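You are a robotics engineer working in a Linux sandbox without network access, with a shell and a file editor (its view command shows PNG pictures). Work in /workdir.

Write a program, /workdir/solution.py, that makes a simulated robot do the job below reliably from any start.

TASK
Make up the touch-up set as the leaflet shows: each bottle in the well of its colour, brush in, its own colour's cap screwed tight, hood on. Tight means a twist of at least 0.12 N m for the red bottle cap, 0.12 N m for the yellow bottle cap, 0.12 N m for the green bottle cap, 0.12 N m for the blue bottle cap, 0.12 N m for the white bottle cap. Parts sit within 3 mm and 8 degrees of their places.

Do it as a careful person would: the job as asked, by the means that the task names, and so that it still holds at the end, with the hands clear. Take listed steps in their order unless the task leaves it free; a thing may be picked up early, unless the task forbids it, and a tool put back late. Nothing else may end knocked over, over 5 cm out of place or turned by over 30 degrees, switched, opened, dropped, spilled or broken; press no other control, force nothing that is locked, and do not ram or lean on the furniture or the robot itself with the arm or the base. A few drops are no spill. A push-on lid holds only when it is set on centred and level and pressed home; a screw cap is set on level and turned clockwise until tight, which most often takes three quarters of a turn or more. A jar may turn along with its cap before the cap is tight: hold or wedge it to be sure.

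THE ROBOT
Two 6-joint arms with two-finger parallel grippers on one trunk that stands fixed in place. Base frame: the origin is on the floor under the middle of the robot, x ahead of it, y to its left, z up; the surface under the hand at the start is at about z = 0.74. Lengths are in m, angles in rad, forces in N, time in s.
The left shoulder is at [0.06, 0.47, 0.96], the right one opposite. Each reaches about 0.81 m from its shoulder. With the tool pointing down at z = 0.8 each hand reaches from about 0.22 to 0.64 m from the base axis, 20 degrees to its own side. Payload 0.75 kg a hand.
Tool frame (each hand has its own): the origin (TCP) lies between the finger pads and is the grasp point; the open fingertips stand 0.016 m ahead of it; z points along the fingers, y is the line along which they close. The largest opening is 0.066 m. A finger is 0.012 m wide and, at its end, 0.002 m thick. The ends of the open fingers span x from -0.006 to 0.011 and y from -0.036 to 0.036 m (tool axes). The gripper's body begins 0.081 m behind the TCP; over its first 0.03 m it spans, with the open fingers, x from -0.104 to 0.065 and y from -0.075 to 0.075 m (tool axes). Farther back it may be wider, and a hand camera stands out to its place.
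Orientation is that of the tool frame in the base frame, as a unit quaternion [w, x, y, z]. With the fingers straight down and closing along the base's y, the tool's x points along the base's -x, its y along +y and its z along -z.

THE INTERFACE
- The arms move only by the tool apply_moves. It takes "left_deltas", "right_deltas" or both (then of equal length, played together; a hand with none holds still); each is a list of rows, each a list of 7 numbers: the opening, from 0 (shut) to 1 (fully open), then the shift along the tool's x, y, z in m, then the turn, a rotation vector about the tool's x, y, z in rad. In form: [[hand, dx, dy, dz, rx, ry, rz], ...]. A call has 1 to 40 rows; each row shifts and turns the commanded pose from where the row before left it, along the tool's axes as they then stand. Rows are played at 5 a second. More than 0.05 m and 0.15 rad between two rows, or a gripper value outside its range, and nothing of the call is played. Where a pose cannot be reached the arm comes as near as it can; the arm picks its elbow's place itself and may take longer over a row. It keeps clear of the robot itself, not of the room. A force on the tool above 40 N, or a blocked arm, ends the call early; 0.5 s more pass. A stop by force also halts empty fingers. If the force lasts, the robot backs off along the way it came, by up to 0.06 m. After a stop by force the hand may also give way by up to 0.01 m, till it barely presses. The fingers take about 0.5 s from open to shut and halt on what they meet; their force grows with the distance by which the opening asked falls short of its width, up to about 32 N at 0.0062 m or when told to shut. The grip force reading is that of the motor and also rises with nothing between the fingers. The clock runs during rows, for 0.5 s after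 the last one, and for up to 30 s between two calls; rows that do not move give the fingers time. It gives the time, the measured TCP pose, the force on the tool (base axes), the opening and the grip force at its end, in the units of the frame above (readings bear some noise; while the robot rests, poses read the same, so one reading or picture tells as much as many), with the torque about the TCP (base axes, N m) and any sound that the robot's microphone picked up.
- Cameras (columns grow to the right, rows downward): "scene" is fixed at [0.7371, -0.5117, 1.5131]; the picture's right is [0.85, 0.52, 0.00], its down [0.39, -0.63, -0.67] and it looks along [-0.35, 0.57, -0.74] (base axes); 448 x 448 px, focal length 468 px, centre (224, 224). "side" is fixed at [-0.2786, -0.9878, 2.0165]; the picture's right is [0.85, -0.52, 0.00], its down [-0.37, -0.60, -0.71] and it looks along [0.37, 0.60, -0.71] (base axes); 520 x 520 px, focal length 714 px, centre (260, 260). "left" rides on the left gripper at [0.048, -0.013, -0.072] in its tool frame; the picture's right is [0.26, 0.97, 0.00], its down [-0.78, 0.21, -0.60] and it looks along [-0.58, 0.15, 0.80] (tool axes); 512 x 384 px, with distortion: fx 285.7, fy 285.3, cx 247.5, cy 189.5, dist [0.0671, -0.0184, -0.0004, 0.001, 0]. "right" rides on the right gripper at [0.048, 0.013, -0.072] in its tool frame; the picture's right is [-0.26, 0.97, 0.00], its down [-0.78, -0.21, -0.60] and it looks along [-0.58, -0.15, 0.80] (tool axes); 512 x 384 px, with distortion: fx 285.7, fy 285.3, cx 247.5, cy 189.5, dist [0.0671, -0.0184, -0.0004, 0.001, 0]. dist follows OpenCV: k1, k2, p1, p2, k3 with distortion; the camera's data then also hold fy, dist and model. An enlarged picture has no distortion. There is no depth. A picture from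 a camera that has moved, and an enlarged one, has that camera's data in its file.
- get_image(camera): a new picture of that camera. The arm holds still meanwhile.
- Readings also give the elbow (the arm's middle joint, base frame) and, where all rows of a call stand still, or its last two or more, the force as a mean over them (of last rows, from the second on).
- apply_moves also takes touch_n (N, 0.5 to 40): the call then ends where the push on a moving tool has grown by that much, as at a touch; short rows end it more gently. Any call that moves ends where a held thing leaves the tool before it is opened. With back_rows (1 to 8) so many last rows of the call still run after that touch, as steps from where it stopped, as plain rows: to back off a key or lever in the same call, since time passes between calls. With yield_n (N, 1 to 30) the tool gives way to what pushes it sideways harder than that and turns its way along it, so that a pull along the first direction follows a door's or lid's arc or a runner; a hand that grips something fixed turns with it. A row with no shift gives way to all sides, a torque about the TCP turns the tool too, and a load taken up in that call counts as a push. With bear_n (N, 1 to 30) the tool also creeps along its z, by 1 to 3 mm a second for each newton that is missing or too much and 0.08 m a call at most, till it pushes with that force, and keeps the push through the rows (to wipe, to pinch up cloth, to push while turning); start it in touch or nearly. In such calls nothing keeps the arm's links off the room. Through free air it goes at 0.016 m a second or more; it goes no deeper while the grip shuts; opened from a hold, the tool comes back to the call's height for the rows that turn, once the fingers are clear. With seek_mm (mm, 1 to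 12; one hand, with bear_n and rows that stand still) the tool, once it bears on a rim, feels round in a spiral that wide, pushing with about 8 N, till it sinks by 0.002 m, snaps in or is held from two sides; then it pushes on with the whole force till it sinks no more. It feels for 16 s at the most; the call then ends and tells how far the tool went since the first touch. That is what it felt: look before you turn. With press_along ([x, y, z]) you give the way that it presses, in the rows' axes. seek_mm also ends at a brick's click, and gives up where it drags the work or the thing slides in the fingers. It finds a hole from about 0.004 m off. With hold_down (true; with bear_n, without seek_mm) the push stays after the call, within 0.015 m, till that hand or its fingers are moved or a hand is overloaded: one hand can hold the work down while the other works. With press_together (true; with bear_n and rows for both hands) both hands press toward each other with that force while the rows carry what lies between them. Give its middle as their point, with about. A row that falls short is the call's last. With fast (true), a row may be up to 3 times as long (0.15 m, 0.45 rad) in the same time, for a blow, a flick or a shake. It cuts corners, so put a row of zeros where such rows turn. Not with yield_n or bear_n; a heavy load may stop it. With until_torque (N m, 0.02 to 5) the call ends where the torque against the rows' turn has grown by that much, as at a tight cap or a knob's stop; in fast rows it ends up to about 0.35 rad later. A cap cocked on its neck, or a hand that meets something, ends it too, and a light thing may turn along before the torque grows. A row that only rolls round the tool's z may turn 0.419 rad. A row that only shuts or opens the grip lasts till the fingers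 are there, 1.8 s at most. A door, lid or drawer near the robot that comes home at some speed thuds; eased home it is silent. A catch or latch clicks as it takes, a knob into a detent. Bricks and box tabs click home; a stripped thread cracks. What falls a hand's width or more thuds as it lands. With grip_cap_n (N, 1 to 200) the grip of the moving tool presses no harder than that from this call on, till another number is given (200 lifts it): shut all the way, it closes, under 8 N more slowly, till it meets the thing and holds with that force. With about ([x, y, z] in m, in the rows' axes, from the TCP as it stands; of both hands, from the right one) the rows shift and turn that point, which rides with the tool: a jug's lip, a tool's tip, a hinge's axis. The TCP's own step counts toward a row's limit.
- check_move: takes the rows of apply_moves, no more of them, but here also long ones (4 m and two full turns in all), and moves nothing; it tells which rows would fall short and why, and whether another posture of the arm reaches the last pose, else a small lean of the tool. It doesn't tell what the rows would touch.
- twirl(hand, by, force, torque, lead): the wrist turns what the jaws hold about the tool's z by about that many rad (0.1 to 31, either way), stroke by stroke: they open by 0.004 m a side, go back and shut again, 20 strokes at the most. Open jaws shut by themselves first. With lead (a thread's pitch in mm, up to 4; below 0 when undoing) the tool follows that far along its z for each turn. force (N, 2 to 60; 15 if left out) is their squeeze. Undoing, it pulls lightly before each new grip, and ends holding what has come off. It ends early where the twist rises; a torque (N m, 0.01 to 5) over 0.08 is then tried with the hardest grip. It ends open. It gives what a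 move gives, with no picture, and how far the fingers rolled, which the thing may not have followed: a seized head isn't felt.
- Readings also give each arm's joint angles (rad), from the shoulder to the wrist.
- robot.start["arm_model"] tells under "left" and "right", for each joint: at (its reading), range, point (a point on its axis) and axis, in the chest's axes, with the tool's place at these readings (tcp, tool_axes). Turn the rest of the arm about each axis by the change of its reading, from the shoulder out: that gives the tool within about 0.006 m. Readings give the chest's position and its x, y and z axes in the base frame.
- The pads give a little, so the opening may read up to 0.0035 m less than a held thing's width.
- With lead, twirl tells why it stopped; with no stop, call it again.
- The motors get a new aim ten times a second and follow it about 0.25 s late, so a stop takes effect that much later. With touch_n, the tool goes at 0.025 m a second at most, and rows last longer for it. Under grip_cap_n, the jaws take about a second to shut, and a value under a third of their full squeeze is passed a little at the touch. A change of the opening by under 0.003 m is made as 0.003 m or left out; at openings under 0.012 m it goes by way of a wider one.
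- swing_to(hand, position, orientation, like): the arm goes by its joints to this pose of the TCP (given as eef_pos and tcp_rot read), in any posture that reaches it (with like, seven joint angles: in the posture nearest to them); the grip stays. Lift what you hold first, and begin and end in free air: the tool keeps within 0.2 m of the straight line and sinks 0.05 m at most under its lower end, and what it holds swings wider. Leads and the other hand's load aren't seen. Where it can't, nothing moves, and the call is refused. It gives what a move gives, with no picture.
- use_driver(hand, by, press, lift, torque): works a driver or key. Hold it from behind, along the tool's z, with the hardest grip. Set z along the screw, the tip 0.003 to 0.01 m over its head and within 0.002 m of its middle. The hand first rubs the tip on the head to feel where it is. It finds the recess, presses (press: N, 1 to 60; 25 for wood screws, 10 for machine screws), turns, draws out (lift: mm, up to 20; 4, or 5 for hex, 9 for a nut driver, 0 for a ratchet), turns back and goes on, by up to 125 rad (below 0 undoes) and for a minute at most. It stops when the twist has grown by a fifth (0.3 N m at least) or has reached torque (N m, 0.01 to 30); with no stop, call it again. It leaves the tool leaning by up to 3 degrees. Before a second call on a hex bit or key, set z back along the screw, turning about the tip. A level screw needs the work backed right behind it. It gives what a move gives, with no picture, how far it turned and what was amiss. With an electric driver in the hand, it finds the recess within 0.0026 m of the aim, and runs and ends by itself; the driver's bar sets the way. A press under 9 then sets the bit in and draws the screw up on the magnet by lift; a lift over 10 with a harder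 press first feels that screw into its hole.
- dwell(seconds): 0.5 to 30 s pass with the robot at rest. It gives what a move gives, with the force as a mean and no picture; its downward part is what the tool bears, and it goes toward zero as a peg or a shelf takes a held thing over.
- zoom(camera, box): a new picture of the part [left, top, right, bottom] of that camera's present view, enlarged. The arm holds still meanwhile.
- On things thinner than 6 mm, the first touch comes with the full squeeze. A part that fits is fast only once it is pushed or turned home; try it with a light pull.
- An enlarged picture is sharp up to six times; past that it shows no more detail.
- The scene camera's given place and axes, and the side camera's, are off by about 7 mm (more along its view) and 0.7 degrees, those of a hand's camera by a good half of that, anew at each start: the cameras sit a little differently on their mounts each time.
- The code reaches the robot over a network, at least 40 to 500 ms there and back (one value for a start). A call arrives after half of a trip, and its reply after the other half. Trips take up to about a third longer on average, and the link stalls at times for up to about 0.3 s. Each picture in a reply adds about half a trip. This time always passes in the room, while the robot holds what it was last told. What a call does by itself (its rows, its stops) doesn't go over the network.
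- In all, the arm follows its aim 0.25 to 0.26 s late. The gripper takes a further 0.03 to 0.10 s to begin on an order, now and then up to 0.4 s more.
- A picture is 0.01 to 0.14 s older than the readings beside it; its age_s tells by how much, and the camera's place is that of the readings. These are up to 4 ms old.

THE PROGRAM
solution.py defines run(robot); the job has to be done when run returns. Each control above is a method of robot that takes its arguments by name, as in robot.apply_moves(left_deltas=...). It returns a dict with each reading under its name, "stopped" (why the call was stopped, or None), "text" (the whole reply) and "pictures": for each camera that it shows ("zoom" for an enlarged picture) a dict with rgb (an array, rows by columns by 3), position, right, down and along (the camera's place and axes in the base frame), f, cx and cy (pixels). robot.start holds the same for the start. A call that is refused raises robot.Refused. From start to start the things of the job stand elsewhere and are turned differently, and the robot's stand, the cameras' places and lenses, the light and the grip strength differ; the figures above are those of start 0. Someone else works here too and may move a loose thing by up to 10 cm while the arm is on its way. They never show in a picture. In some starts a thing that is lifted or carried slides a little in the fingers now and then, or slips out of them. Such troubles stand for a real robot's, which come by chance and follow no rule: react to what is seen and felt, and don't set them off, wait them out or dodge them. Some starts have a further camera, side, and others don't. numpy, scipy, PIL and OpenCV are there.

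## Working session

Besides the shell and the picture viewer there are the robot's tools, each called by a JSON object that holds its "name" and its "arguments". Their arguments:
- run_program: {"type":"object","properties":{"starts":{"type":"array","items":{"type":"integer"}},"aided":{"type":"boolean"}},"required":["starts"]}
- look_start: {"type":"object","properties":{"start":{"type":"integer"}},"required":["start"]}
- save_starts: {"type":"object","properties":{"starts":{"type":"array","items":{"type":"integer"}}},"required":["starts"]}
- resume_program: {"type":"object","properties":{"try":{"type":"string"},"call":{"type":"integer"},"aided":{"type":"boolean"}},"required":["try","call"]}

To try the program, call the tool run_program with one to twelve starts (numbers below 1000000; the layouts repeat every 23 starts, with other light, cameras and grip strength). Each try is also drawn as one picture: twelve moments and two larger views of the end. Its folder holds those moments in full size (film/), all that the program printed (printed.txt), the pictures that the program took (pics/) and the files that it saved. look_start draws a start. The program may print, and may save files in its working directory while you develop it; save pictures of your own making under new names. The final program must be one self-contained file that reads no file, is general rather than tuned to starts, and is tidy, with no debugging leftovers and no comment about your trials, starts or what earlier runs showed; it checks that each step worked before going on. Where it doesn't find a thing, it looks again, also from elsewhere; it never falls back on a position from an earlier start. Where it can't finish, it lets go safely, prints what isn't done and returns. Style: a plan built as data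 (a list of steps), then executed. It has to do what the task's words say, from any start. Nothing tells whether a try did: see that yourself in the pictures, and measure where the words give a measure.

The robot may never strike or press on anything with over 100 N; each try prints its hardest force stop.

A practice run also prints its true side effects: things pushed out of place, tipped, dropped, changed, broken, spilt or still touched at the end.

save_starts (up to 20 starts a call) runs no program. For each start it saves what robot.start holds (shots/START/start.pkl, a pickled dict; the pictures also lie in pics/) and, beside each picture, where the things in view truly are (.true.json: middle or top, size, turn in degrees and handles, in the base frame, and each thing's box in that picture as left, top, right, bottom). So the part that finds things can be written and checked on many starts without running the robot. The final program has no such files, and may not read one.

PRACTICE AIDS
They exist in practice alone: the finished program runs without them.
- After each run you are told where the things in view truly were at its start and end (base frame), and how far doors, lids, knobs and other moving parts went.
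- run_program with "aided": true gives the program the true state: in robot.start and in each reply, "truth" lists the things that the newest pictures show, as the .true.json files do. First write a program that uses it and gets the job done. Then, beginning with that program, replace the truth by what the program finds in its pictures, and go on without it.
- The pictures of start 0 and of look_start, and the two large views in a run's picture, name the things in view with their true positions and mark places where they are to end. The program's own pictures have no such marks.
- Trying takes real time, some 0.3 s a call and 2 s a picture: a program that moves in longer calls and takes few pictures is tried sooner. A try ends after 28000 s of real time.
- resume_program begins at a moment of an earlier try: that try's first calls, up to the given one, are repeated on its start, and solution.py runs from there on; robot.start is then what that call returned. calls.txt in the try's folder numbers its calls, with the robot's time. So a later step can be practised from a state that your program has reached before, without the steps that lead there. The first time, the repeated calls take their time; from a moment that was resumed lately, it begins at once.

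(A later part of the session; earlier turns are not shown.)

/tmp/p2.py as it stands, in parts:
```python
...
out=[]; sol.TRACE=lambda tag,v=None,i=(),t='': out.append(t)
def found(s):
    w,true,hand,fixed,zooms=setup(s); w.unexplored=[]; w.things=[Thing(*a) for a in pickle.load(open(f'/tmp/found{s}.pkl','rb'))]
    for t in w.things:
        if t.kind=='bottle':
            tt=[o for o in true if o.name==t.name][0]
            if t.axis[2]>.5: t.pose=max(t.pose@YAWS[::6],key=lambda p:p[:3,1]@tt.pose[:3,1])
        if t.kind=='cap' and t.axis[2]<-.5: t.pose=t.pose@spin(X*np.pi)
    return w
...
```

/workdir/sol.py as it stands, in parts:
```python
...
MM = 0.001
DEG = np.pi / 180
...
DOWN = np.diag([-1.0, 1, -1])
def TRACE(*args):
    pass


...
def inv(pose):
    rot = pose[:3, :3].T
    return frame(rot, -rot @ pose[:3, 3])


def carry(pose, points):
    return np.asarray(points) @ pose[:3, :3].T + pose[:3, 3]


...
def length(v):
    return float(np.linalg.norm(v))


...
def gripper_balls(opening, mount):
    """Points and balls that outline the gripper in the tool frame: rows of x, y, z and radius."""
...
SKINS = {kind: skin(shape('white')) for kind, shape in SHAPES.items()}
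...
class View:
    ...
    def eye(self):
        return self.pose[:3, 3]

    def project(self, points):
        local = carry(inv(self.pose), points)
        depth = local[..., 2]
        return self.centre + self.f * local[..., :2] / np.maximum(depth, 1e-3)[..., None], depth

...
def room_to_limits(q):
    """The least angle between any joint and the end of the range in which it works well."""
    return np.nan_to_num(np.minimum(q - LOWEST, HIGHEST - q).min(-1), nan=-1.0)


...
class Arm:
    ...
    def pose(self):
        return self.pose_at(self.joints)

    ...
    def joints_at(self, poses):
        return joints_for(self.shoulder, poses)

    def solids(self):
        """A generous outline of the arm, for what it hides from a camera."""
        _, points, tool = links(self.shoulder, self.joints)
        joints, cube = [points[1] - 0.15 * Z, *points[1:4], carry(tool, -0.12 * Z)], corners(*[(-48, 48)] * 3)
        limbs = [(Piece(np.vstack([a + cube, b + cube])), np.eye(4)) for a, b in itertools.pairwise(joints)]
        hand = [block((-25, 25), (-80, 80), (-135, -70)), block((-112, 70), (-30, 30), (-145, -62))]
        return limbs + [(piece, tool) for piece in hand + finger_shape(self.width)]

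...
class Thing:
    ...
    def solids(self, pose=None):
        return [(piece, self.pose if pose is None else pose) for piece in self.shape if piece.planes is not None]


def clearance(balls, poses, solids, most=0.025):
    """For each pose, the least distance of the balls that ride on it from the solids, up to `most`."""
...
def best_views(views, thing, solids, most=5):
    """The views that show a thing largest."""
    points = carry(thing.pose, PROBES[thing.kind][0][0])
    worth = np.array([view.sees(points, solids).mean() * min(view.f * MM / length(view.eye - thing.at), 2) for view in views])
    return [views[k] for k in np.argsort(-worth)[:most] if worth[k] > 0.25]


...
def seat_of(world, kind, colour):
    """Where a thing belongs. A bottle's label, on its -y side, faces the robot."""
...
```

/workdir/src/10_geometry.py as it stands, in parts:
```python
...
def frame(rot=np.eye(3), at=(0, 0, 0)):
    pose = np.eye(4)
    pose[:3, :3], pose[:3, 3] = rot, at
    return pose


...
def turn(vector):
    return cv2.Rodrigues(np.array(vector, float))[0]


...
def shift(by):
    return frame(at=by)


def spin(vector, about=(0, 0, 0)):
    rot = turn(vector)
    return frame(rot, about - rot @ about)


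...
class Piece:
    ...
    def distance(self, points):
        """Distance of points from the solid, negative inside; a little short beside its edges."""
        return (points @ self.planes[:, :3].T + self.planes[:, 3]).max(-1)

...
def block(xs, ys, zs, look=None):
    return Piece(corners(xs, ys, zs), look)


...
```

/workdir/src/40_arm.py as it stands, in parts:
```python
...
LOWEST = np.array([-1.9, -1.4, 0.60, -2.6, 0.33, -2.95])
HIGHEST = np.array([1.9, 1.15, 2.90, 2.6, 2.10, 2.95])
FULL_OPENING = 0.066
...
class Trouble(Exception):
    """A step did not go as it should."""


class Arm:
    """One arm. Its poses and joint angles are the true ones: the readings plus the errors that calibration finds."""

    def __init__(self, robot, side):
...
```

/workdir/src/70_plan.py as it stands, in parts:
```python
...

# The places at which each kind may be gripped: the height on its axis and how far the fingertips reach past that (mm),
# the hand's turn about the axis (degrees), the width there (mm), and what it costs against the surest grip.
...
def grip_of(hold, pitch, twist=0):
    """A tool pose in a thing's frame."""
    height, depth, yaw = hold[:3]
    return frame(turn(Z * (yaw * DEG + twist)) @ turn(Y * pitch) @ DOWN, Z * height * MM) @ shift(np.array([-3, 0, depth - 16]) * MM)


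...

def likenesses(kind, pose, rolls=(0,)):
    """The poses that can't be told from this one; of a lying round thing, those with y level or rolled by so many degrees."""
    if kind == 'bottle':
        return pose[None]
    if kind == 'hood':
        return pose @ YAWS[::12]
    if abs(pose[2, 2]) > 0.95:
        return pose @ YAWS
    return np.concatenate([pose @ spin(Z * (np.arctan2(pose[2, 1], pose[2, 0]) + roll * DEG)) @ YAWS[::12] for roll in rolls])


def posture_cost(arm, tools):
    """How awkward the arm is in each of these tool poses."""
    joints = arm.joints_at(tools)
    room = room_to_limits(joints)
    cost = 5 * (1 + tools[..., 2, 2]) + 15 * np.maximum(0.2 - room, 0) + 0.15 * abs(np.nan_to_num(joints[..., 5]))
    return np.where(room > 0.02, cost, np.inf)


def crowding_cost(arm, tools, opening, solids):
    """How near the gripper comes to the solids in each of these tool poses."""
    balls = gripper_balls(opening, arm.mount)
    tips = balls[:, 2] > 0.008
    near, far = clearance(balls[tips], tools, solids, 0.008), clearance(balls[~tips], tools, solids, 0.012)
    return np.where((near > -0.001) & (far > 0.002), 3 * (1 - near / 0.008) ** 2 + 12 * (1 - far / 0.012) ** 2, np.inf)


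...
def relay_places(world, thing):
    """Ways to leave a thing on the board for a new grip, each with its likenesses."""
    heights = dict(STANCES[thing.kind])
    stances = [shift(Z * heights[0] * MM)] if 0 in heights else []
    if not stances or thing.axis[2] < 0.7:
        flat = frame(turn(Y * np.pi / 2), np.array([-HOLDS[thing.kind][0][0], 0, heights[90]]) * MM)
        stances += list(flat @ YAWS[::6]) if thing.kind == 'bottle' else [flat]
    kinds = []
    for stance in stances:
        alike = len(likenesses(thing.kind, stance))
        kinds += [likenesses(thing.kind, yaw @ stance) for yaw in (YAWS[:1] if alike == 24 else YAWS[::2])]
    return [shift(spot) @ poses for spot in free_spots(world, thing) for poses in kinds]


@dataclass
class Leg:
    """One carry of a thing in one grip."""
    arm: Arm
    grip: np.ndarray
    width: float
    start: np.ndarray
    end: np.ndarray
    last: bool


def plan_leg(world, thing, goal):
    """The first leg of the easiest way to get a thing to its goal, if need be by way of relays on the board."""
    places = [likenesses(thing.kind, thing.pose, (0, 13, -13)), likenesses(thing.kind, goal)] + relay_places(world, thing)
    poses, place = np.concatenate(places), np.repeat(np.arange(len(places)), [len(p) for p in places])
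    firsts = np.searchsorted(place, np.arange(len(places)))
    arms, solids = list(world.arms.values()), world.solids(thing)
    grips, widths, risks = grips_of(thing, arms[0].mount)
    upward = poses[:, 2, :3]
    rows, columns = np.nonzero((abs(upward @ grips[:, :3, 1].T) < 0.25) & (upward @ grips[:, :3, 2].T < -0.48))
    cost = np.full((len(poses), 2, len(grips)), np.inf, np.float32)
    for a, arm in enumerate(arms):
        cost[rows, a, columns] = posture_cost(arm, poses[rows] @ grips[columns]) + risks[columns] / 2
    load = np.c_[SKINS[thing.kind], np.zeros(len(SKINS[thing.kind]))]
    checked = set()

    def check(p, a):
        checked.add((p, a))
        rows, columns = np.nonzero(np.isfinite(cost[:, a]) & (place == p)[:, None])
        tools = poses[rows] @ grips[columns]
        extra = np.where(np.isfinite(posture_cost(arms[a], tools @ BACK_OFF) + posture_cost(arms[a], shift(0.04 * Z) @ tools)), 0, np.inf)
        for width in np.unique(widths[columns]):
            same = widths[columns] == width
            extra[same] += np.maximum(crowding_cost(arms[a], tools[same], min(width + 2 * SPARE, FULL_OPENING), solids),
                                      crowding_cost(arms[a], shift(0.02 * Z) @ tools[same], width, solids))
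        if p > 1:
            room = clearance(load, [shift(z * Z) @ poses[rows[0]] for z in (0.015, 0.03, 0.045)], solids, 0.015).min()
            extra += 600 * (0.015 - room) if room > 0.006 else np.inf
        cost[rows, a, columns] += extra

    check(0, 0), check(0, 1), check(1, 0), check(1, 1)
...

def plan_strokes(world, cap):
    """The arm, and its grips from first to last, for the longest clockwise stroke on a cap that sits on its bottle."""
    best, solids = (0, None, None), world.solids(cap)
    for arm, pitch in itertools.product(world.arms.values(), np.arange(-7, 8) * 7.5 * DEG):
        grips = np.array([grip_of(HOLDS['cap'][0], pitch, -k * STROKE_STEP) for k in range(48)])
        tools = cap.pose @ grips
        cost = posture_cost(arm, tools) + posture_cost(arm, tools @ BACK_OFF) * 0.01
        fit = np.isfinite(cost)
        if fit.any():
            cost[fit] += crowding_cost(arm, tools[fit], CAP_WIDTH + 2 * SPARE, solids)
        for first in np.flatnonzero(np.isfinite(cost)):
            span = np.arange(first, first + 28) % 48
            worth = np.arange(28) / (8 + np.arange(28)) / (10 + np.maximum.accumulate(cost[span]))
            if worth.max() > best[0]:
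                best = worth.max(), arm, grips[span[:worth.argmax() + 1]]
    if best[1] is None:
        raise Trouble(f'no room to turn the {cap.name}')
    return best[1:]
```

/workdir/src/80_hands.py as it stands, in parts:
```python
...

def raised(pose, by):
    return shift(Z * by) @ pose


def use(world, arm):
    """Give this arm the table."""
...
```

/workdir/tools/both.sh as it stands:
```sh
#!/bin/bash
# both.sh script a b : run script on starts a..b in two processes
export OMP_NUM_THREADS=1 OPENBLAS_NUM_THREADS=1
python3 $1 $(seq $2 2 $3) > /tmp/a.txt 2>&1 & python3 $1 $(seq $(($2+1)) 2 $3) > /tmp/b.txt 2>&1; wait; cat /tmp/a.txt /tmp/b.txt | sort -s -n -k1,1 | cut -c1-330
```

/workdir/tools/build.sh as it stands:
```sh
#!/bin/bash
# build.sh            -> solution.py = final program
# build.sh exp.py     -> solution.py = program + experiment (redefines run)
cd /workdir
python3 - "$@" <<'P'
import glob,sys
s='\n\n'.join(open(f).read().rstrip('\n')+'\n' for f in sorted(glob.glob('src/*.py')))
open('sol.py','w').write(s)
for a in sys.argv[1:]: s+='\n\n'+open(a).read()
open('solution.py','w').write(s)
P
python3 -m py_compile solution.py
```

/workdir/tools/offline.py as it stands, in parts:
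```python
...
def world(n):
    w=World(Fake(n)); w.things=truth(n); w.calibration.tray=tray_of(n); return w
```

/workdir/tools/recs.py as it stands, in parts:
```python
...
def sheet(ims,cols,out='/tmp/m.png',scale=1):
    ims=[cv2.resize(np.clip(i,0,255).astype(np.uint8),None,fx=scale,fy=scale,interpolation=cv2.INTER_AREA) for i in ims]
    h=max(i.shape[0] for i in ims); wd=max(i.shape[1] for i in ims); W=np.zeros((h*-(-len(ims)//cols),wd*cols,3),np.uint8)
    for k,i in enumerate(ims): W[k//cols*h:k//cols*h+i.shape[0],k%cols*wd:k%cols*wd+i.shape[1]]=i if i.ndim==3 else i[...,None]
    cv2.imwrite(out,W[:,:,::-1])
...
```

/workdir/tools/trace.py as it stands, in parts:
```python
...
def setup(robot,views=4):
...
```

```bash
cd /workdir && cat > /tmp/p4.py <<'P'
import sys; sys.path.insert(0,'/tmp')
from p2 import *
ims=[]
for a in sys.argv[1:]:
    s,x,y=map(int,a.split(',')); w=found(s); _,true,hand,fixed,zooms=setup(s)
    t=min(w.things,key=lambda t:length(carry(inv(w.tray),t.at)[:2]/MM-(x,y))); print(a,t.name,'head',(carry(inv(w.tray)@t.pose,Z*.021)/MM).round(1),'tip',(carry(inv(w.tray)@t.pose,Z*-.027)/MM).round(1))
    for v in best_views(hand+fixed,t,w.solids(t,opaque=True),4):
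        p,d=v.project(t.at); r=.09*v.f/d; M=np.array([[r/150,0,p[0]-r],[0,r/150,p[1]-r]])
        ims.append(cv2.warpAffine(v.rgb,M,(300,300),flags=cv2.WARP_INVERSE_MAP|cv2.INTER_LINEAR))
sheet(ims,4)
P
python3 /tmp/p4.py 115,-118,-54 120,-77,-36
```

```text
115,-118,-54 brush head [-118.1  -75.2  -21.8] tip [-118.4  -27.3  -24.7]
120,-77,-36 brush head [-59.7 -24.4 -21.2] tip [-99.5 -50.6 -27.2]
```

View /tmp/m.png

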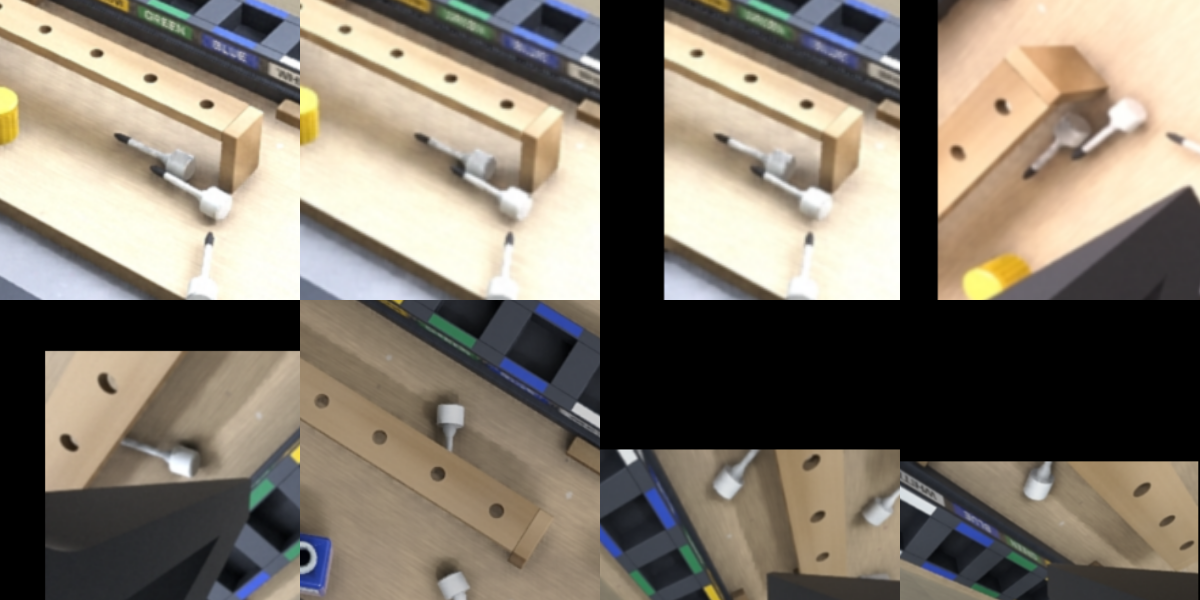

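```bash
cd /workdir && python3 - <<'P'
s=open('src/70_plan.py').read()
a=s.index("# The places at which each kind"); b=s.index("def likenesses")
s=s[:a]+'''@dataclass
class Hold:
    """A way to grip a thing, at any pitch of the hand about the line along which the fingers close."""
    height: float               # mm along the thing's axis
    depth: float                # mm by which the fingertips reach past that
    width: float                # mm
    yaw: float = 0              # degrees by which that line is turned about the axis
    endways: bool = False       # that line lies along the axis
    risk: float = 0             # cost as against the surest grip

    def grip(self, pitch, twist=0):
        """The tool's pose in the thing's frame."""
        rot = turn(Z * (self.yaw * DEG + twist)) @ turn(X * self.endways * np.pi / 2) @ turn(Y * pitch) @ DOWN
        return frame(rot, Z * self.height * MM) @ shift(np.array([-3, 0, self.depth - 16]) * MM)


HOLDS = {'bottle': [Hold(9, 6, 30, yaw) for yaw in (0, 90, 180, 270)],
         'cap': [Hold(4, 5, 26), Hold(0, 4, 27, endways=True, risk=6)],
         'brush': [Hold(21, 4, 16), *(Hold(height, 5, 4, risk=8) for height in (2, -5, -12)), Hold(21, -3.6, 12, endways=True, risk=14)],
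         'hood': [*(Hold(41, 5, 50 + (skew != 0), yaw + skew, risk=abs(skew) / 2) for yaw in (0, 180) for skew in (0, 11, -11, 19, -19)),
                  *(Hold(41, 5, 14, yaw, risk=4) for yaw in (90, 270))]}
PAD = np.array([3, 0, 11]) * MM     # where things sit between the fingers
SPARE = 4 * MM                      # the least room beside each open finger
BACK_OFF = shift(-0.045 * Z)
CAP_WIDTH, STROKE_STEP = 26 * MM, 7.5 * DEG


def grips_of(thing, mount):
    """All tool poses in which the gripper clears the rest of a thing, each with the width gripped and its risk."""
    found = []
    for hold in HOLDS[thing.kind]:
        grips = np.array([hold.grip(k * 7.5 * DEG) for k in range(-24, 24)])
        rest = [solid for solid in thing.solids(np.eye(4)) if solid[0].distance(Z * hold.height * MM) > 0]
        room = clearance(gripper_balls(hold.width * MM, mount), grips, rest)
        found += [(grip, hold.width * MM, hold.risk) for grip in grips[room > -0.0005]]
    return map(np.array, zip(*found))


'''+s[b:]
s=s.replace("-HOLDS[thing.kind][0][0]","-HOLDS[thing.kind][0].height").replace("grip_of(HOLDS['cap'][0], pitch, -k * STROKE_STEP)","HOLDS['cap'][0].grip(pitch, -k * STROKE_STEP)")
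a=s.index("@dataclass\nclass Leg"); b=s.index("def plan_strokes")
s=s[:a]+'''@dataclass
class Leg:
    """One carry of a thing in one grip."""
    arm: Arm
    grip: np.ndarray
    width: float
    start: np.ndarray
    end: np.ndarray
    last: bool
    cost: float                 # of this leg and those after it


def plan_leg(world, thing, goal=None):
    """The first leg of the easiest way to get a thing to its goal, if need be by way of relays on the board.
    With no goal, any free place on the board will do."""
    goals = [] if goal is None else [likenesses(thing.kind, goal)]
    places = [likenesses(thing.kind, thing.pose, (0, 13, -13))] + goals + relay_places(world, thing)
    numbers = np.arange(len(places))
    final = numbers == 1 if goals else numbers > 0
    poses, place = np.concatenate(places), np.repeat(numbers, [len(p) for p in places])
    firsts = np.searchsorted(place, numbers)
    arms, solids = list(world.arms.values()), world.solids(thing)
    grips, widths, risks = grips_of(thing, arms[0].mount)
    upward = poses[:, 2, :3]
    rows, columns = np.nonzero((abs(upward @ grips[:, :3, 1].T) < 0.26) & (upward @ grips[:, :3, 2].T < -0.42))
    cost = np.full((len(poses), 2, len(grips)), np.inf, np.float32)
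    for a, arm in enumerate(arms):
        cost[rows, a, columns] = posture_cost(arm, poses[rows] @ grips[columns]) + risks[columns] / 2
    load = np.c_[SKINS[thing.kind], np.zeros(len(SKINS[thing.kind]))]
    checked = set()

    def check(p, a):
        """Add the costs of crowding at one place for one arm."""
        checked.add((p, a))
        rows, columns = np.nonzero(np.isfinite(cost[:, a]) & (place == p)[:, None])
        tools = poses[rows] @ grips[columns]
        extra = np.where(np.isfinite(posture_cost(arms[a], tools @ BACK_OFF) + posture_cost(arms[a], raised(tools, 0.03))), 0, np.inf)
        for width in np.unique(widths[columns]):
            same = widths[columns] == width
            extra[same] += np.maximum(crowding_cost(arms[a], tools[same], width + 2 * SPARE, solids),
                                      crowding_cost(arms[a], tools[same] @ shift(-0.02 * Z), width + 2 * SPARE, solids))
        if p > len(goals) and len(rows):
            room = clearance(load, [raised(poses[rows[0]], z) for z in (0.015, 0.03, 0.045)], solids, 0.015).min()
            extra += 600 * (0.015 - room) if room > 0.006 else np.inf
        cost[rows, a, columns] += extra

    for p, a in itertools.product(range(1 + len(goals)), range(2)):
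        check(p, a)
    while True:
        left = np.where(final, 0, np.inf)
        for _ in range(4):
            onward = cost + np.where(place == 0, np.inf, left[place])[:, None, None].astype(np.float32)
            total = cost + onward.min(0) + 10
            left = np.minimum(left, np.minimum.reduceat(total.min((1, 2)), firsts))
        if not np.isfinite(left[0]):
            raise Cornered(f'no grip gets the {thing.name} to its place')
        legs, p = [], 0
        while not final[p]:
            k, a, g = np.unravel_index(total[place == p].argmin(), total[place == p].shape)
            legs.append((a, g, firsts[p] + k, onward[:, a, g].argmin()))
            p = place[legs[-1][3]]
        new = {(place[k], a) for a, _, *ends in legs for k in ends} - checked
        if not new:
            a, g, start, end = legs[0]
            TRACE('plan', None, (), f'{thing.name} {left[0]:.1f} ' + ' | '.join(f'{arms[a].side} w{widths[g] / MM:.0f} tilt{np.arccos(-(poses[s] @ grips[g])[2, 2]) / DEG:.0f}>{np.arccos(-(poses[e] @ grips[g])[2, 2]) / DEG:.0f} to {poses[e][:3, 3].round(3)}' for a, g, s, e in legs) + f' checks {len(checked)}')
            return Leg(arms[a], grips[g], widths[g], poses[start], poses[end], len(legs) == 1, left[0])
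        for p, a in new:
            check(p, a)


'''+s[b:]
open('src/70_plan.py','w').write(s)
s=open('src/40_arm.py').read()
s=s.replace('''    """A step did not go as it should."""
''','''    """A step did not go as it should."""


class Cornered(Trouble):
    """The fingers can't get at a thing."""
''')
open('src/40_arm.py','w').write(s)
s=open('src/80_hands.py').read()
s=s.replace('''def raised(pose, by):
    return shift(Z * by) @ pose


''','')
open('src/80_hands.py','w').write(s)
s=open('src/10_geometry.py').read()
s=s.replace('''def spin(vector''','''def raised(pose, by):
    return shift(Z * by) @ pose


def spin(vector''')
open('src/10_geometry.py','w').write(s)
P
tools/build.sh; cat > /tmp/p5.py <<'P'
import sys; sys.path.insert(0,'/tmp')
from p2 import *
for a in sys.argv[1:]:
    s,x,y=map(int,a.split(',')); w=found(s)
    t=min(w.things,key=lambda t:length(carry(inv(w.tray),t.at)[:2]/MM-(x,y)))
    for ph in ([],[block((-15,15),(-115,115),(0,38))]):
        w.unexplored=ph
        try: plan_leg(w,t); print(a,out[-1])
        except Trouble as e: print(a,e)
P
python3 /tmp/p5.py 115,-118,-54 120,-77,-36 121,85,0 122,-50,29; tools/both.sh /tmp/p2.py 100 122 | grep '!!'
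```

```text
115,-118,-54 brush 29.8 right w12 tilt28>15 to [ 0.428 -0.294  0.76 ] checks 3
115,-118,-54 brush 29.8 right w12 tilt28>15 to [ 0.428 -0.294  0.76 ] checks 3
120,-77,-36 brush 19.9 left w16 tilt8>15 to [0.415 0.427 0.76 ] checks 92
120,-77,-36 no grip gets the brush to its place
121,85,0 no grip gets the hood to its place
121,85,0 no grip gets the hood to its place
122,-50,29 brush 24.3 left w4 tilt7>8 to [ 0.29  -0.029  0.76 ] checks 126
122,-50,29 brush 24.6 left w12 tilt6>8 to [ 0.293 -0.039  0.76 ] checks 4
120 L5 13s 1 1 1 1 1 | 2 2 2(40) 2 !!brush[-77. -36. -24.] | 1/21 1/13 1/28 1/10 2/28 | 1 |
121 L6 4s 2 2 2 2 1 | 2(38) 1(23) 2 2(43) 2 | 1/9 1/10 1/13 1/13 2/13 | !!hood[85.  0. 20.] |
```

```bash
cd /workdir && cat > /tmp/p6.py <<'P'
import sys; sys.path.insert(0,'/tmp')
from p2 import *
w=found(121); t=[t for t in w.things if t.kind=='hood'][0]
for o in w.things:
    if o.kind=='bottle': o.pose=seat_of(w,'bottle',o.colour); o.home=o.colour
for o in w.things:
    if o.kind=='cap': o.pose=seat_of(w,'cap',o.colour); o.home=o.colour
so=w.solids(t); own=t.solids()[1:]
for arm in w.arms.values():
  for h in HOLDS['hood']:
    for pitch in range(-75,76,5):
        T=t.pose@h.grip(pitch*DEG); q=arm.joints_at(T)
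        if np.isfinite(q).all() and q[2]>.5:
            B=gripper_balls(.06,arm.mount)
            print(arm.side,h.yaw,pitch,q.round(2),'room',room_to_limits(q).round(2),room_to_limits(arm.joints_at(raised(T,.03))).round(2),(clearance(B,T,so)/MM).round(1),(clearance(B,T,own)/MM).round(1))
P
python3 /tmp/p6.py; python3 -c "
import pickle;s=pickle.load(open('/workdir/shots/0/start.pkl','rb'));print([j['range'] for j in s['arm_model']['right']['joints']] if 'joints' in s['arm_model']['right'] else s['arm_model']['right'])"
```

```text
left -11 60 [-0.76  1.22  0.55  0.93  0.61  2.  ] room -0.07 -0.05 [10.2] [2.8]
left -11 65 [-0.77  1.2   0.65  1.2   0.55  1.74] room -0.05 0.01 [-1.] [2.9]
left -11 70 [-0.77  1.2   0.72  1.46  0.54  1.48] room -0.05 0.01 [1.1] [3.2]
left -11 75 [-0.78  1.21  0.75  1.7   0.56  1.25] room -0.06 0.0 [-2.8] [0.5]
left -19 55 [-0.72  1.17  0.6   0.63  0.53  2.35] room -0.02 -0.01 [16.2] [2.6]
left -19 60 [-0.72  1.14  0.73  0.92  0.42  2.07] room 0.01 0.06 [11.5] [2.8]
left -19 65 [-0.73  1.13  0.81  1.29  0.36  1.69] room 0.02 0.05 [1.4] [2.9]
left -19 70 [-0.73  1.13  0.86  1.69  0.37  1.3 ] room 0.02 0.04 [2.1] [3.2]
left -19 75 [-0.74  1.15  0.89  2.    0.42  1.  ] room 0.0 0.07 [0.5] [0.1]
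left 169 -75 [-0.78  1.21  0.74  1.68  0.56 -1.87] room -0.06 0.01 [-5.9] [3.3]
left 169 -70 [-0.77  1.2   0.7   1.43  0.54 -1.63] room -0.05 0.01 [-0.8] [3.]
left 169 -65 [-0.77  1.21  0.63  1.16  0.56 -1.36] room -0.06 -0.0 [0.1] [2.8]
left 169 -60 [-0.76  1.24  0.5   0.89  0.63 -1.09] room -0.1 -0.1 [3.6] [2.6]
left 161 -75 [-0.73  1.14  0.88  1.97  0.42 -2.11] room 0.01 0.07 [-5.4] [3.3]
left 161 -70 [-0.73  1.13  0.85  1.64  0.37 -1.79] room 0.02 0.04 [3.5] [3.]
left 161 -65 [-0.73  1.13  0.78  1.24  0.37 -1.39] room 0.02 0.06 [6.9] [2.8]
left 161 -60 [-0.72  1.15  0.69  0.87  0.43 -1.02] room 0.0 0.05 [8.4] [2.6]
left 161 -55 [-0.71  1.19  0.54  0.6   0.56 -0.74] room -0.06 -0.08 [14.6] [2.5]
{'at': [0.91089, 0.31538, 0.0, 1.23465, 0.00052, 1.60483, 0.90844], 'range': [[-3.05433, 3.05433], [-1.81514, 1.22173], [0.0, 0.0], [0.03491, 3.10669], [-3.05433, 3.05433], [-1.8326, 2.19911], [-3.05433, 3.05433]], 'point': [[0.06, -0.47, -0.0481], [0.06, -0.47, 0.0], [0.06, -0.47, 0.0], [0.1517, -0.3518, 0.2667], [0.2743, -0.1938, 0.2709], [0.3356, -0.1148, 0.273], [0.3347, -0.1159, 0.1683]], 'axis': [[0.0, 0.0, 1.0], [-0.7901, 0.613, 0.0], [0.0, 0.0, 0.0], [-0.7901, 0.613, 0.0], [0.6129, 0.7899, 0.0209], [-0.7901, 0.613, 0.0004], [-0.0084, -0.0102, -0.9999]], 'slides': [False, False, False, False, False, False, False], 'tcp': [0.334, -0.1168, 0.0733], 'tool_axes': [[-1.0, -0.0016, 0.0077], [-0.0017, 0.9999, -0.0101], [-0.0076, -0.0101, -0.9999]]}
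```

```bash
cd /workdir && sed -i 's/HIGHEST = np.array(\[1.9, 1.15,/HIGHEST = np.array([1.9, 1.19,/' src/40_arm.py && tools/build.sh && python3 /tmp/p5.py 121,85,0 117,85,0 114,85,0; python3 /tmp/p2.py 121
```

```text
121,85,0 hood 27.2 left w51 tilt60>60 to [0.418 0.206 0.801] checks 42
121,85,0 hood 27.2 left w51 tilt60>60 to [0.418 0.206 0.801] checks 42
117,85,0 hood 17.8 left w50 tilt60>60 to [0.463 0.347 0.802] checks 104
117,85,0 hood 17.8 left w50 tilt60>60 to [0.463 0.347 0.802] checks 104
114,85,0 hood 16.6 left w50 tilt52>52 to [0.431 0.289 0.802] checks 20
114,85,0 hood 16.6 left w50 tilt52>52 to [0.431 0.289 0.802] checks 20
121 L6 5s 2 2 2 2 1 | 2(37) 1(23) 2 2(43) 2 | 1/8 1/10 1/13 1/13 2/13 | 1(29) |
```

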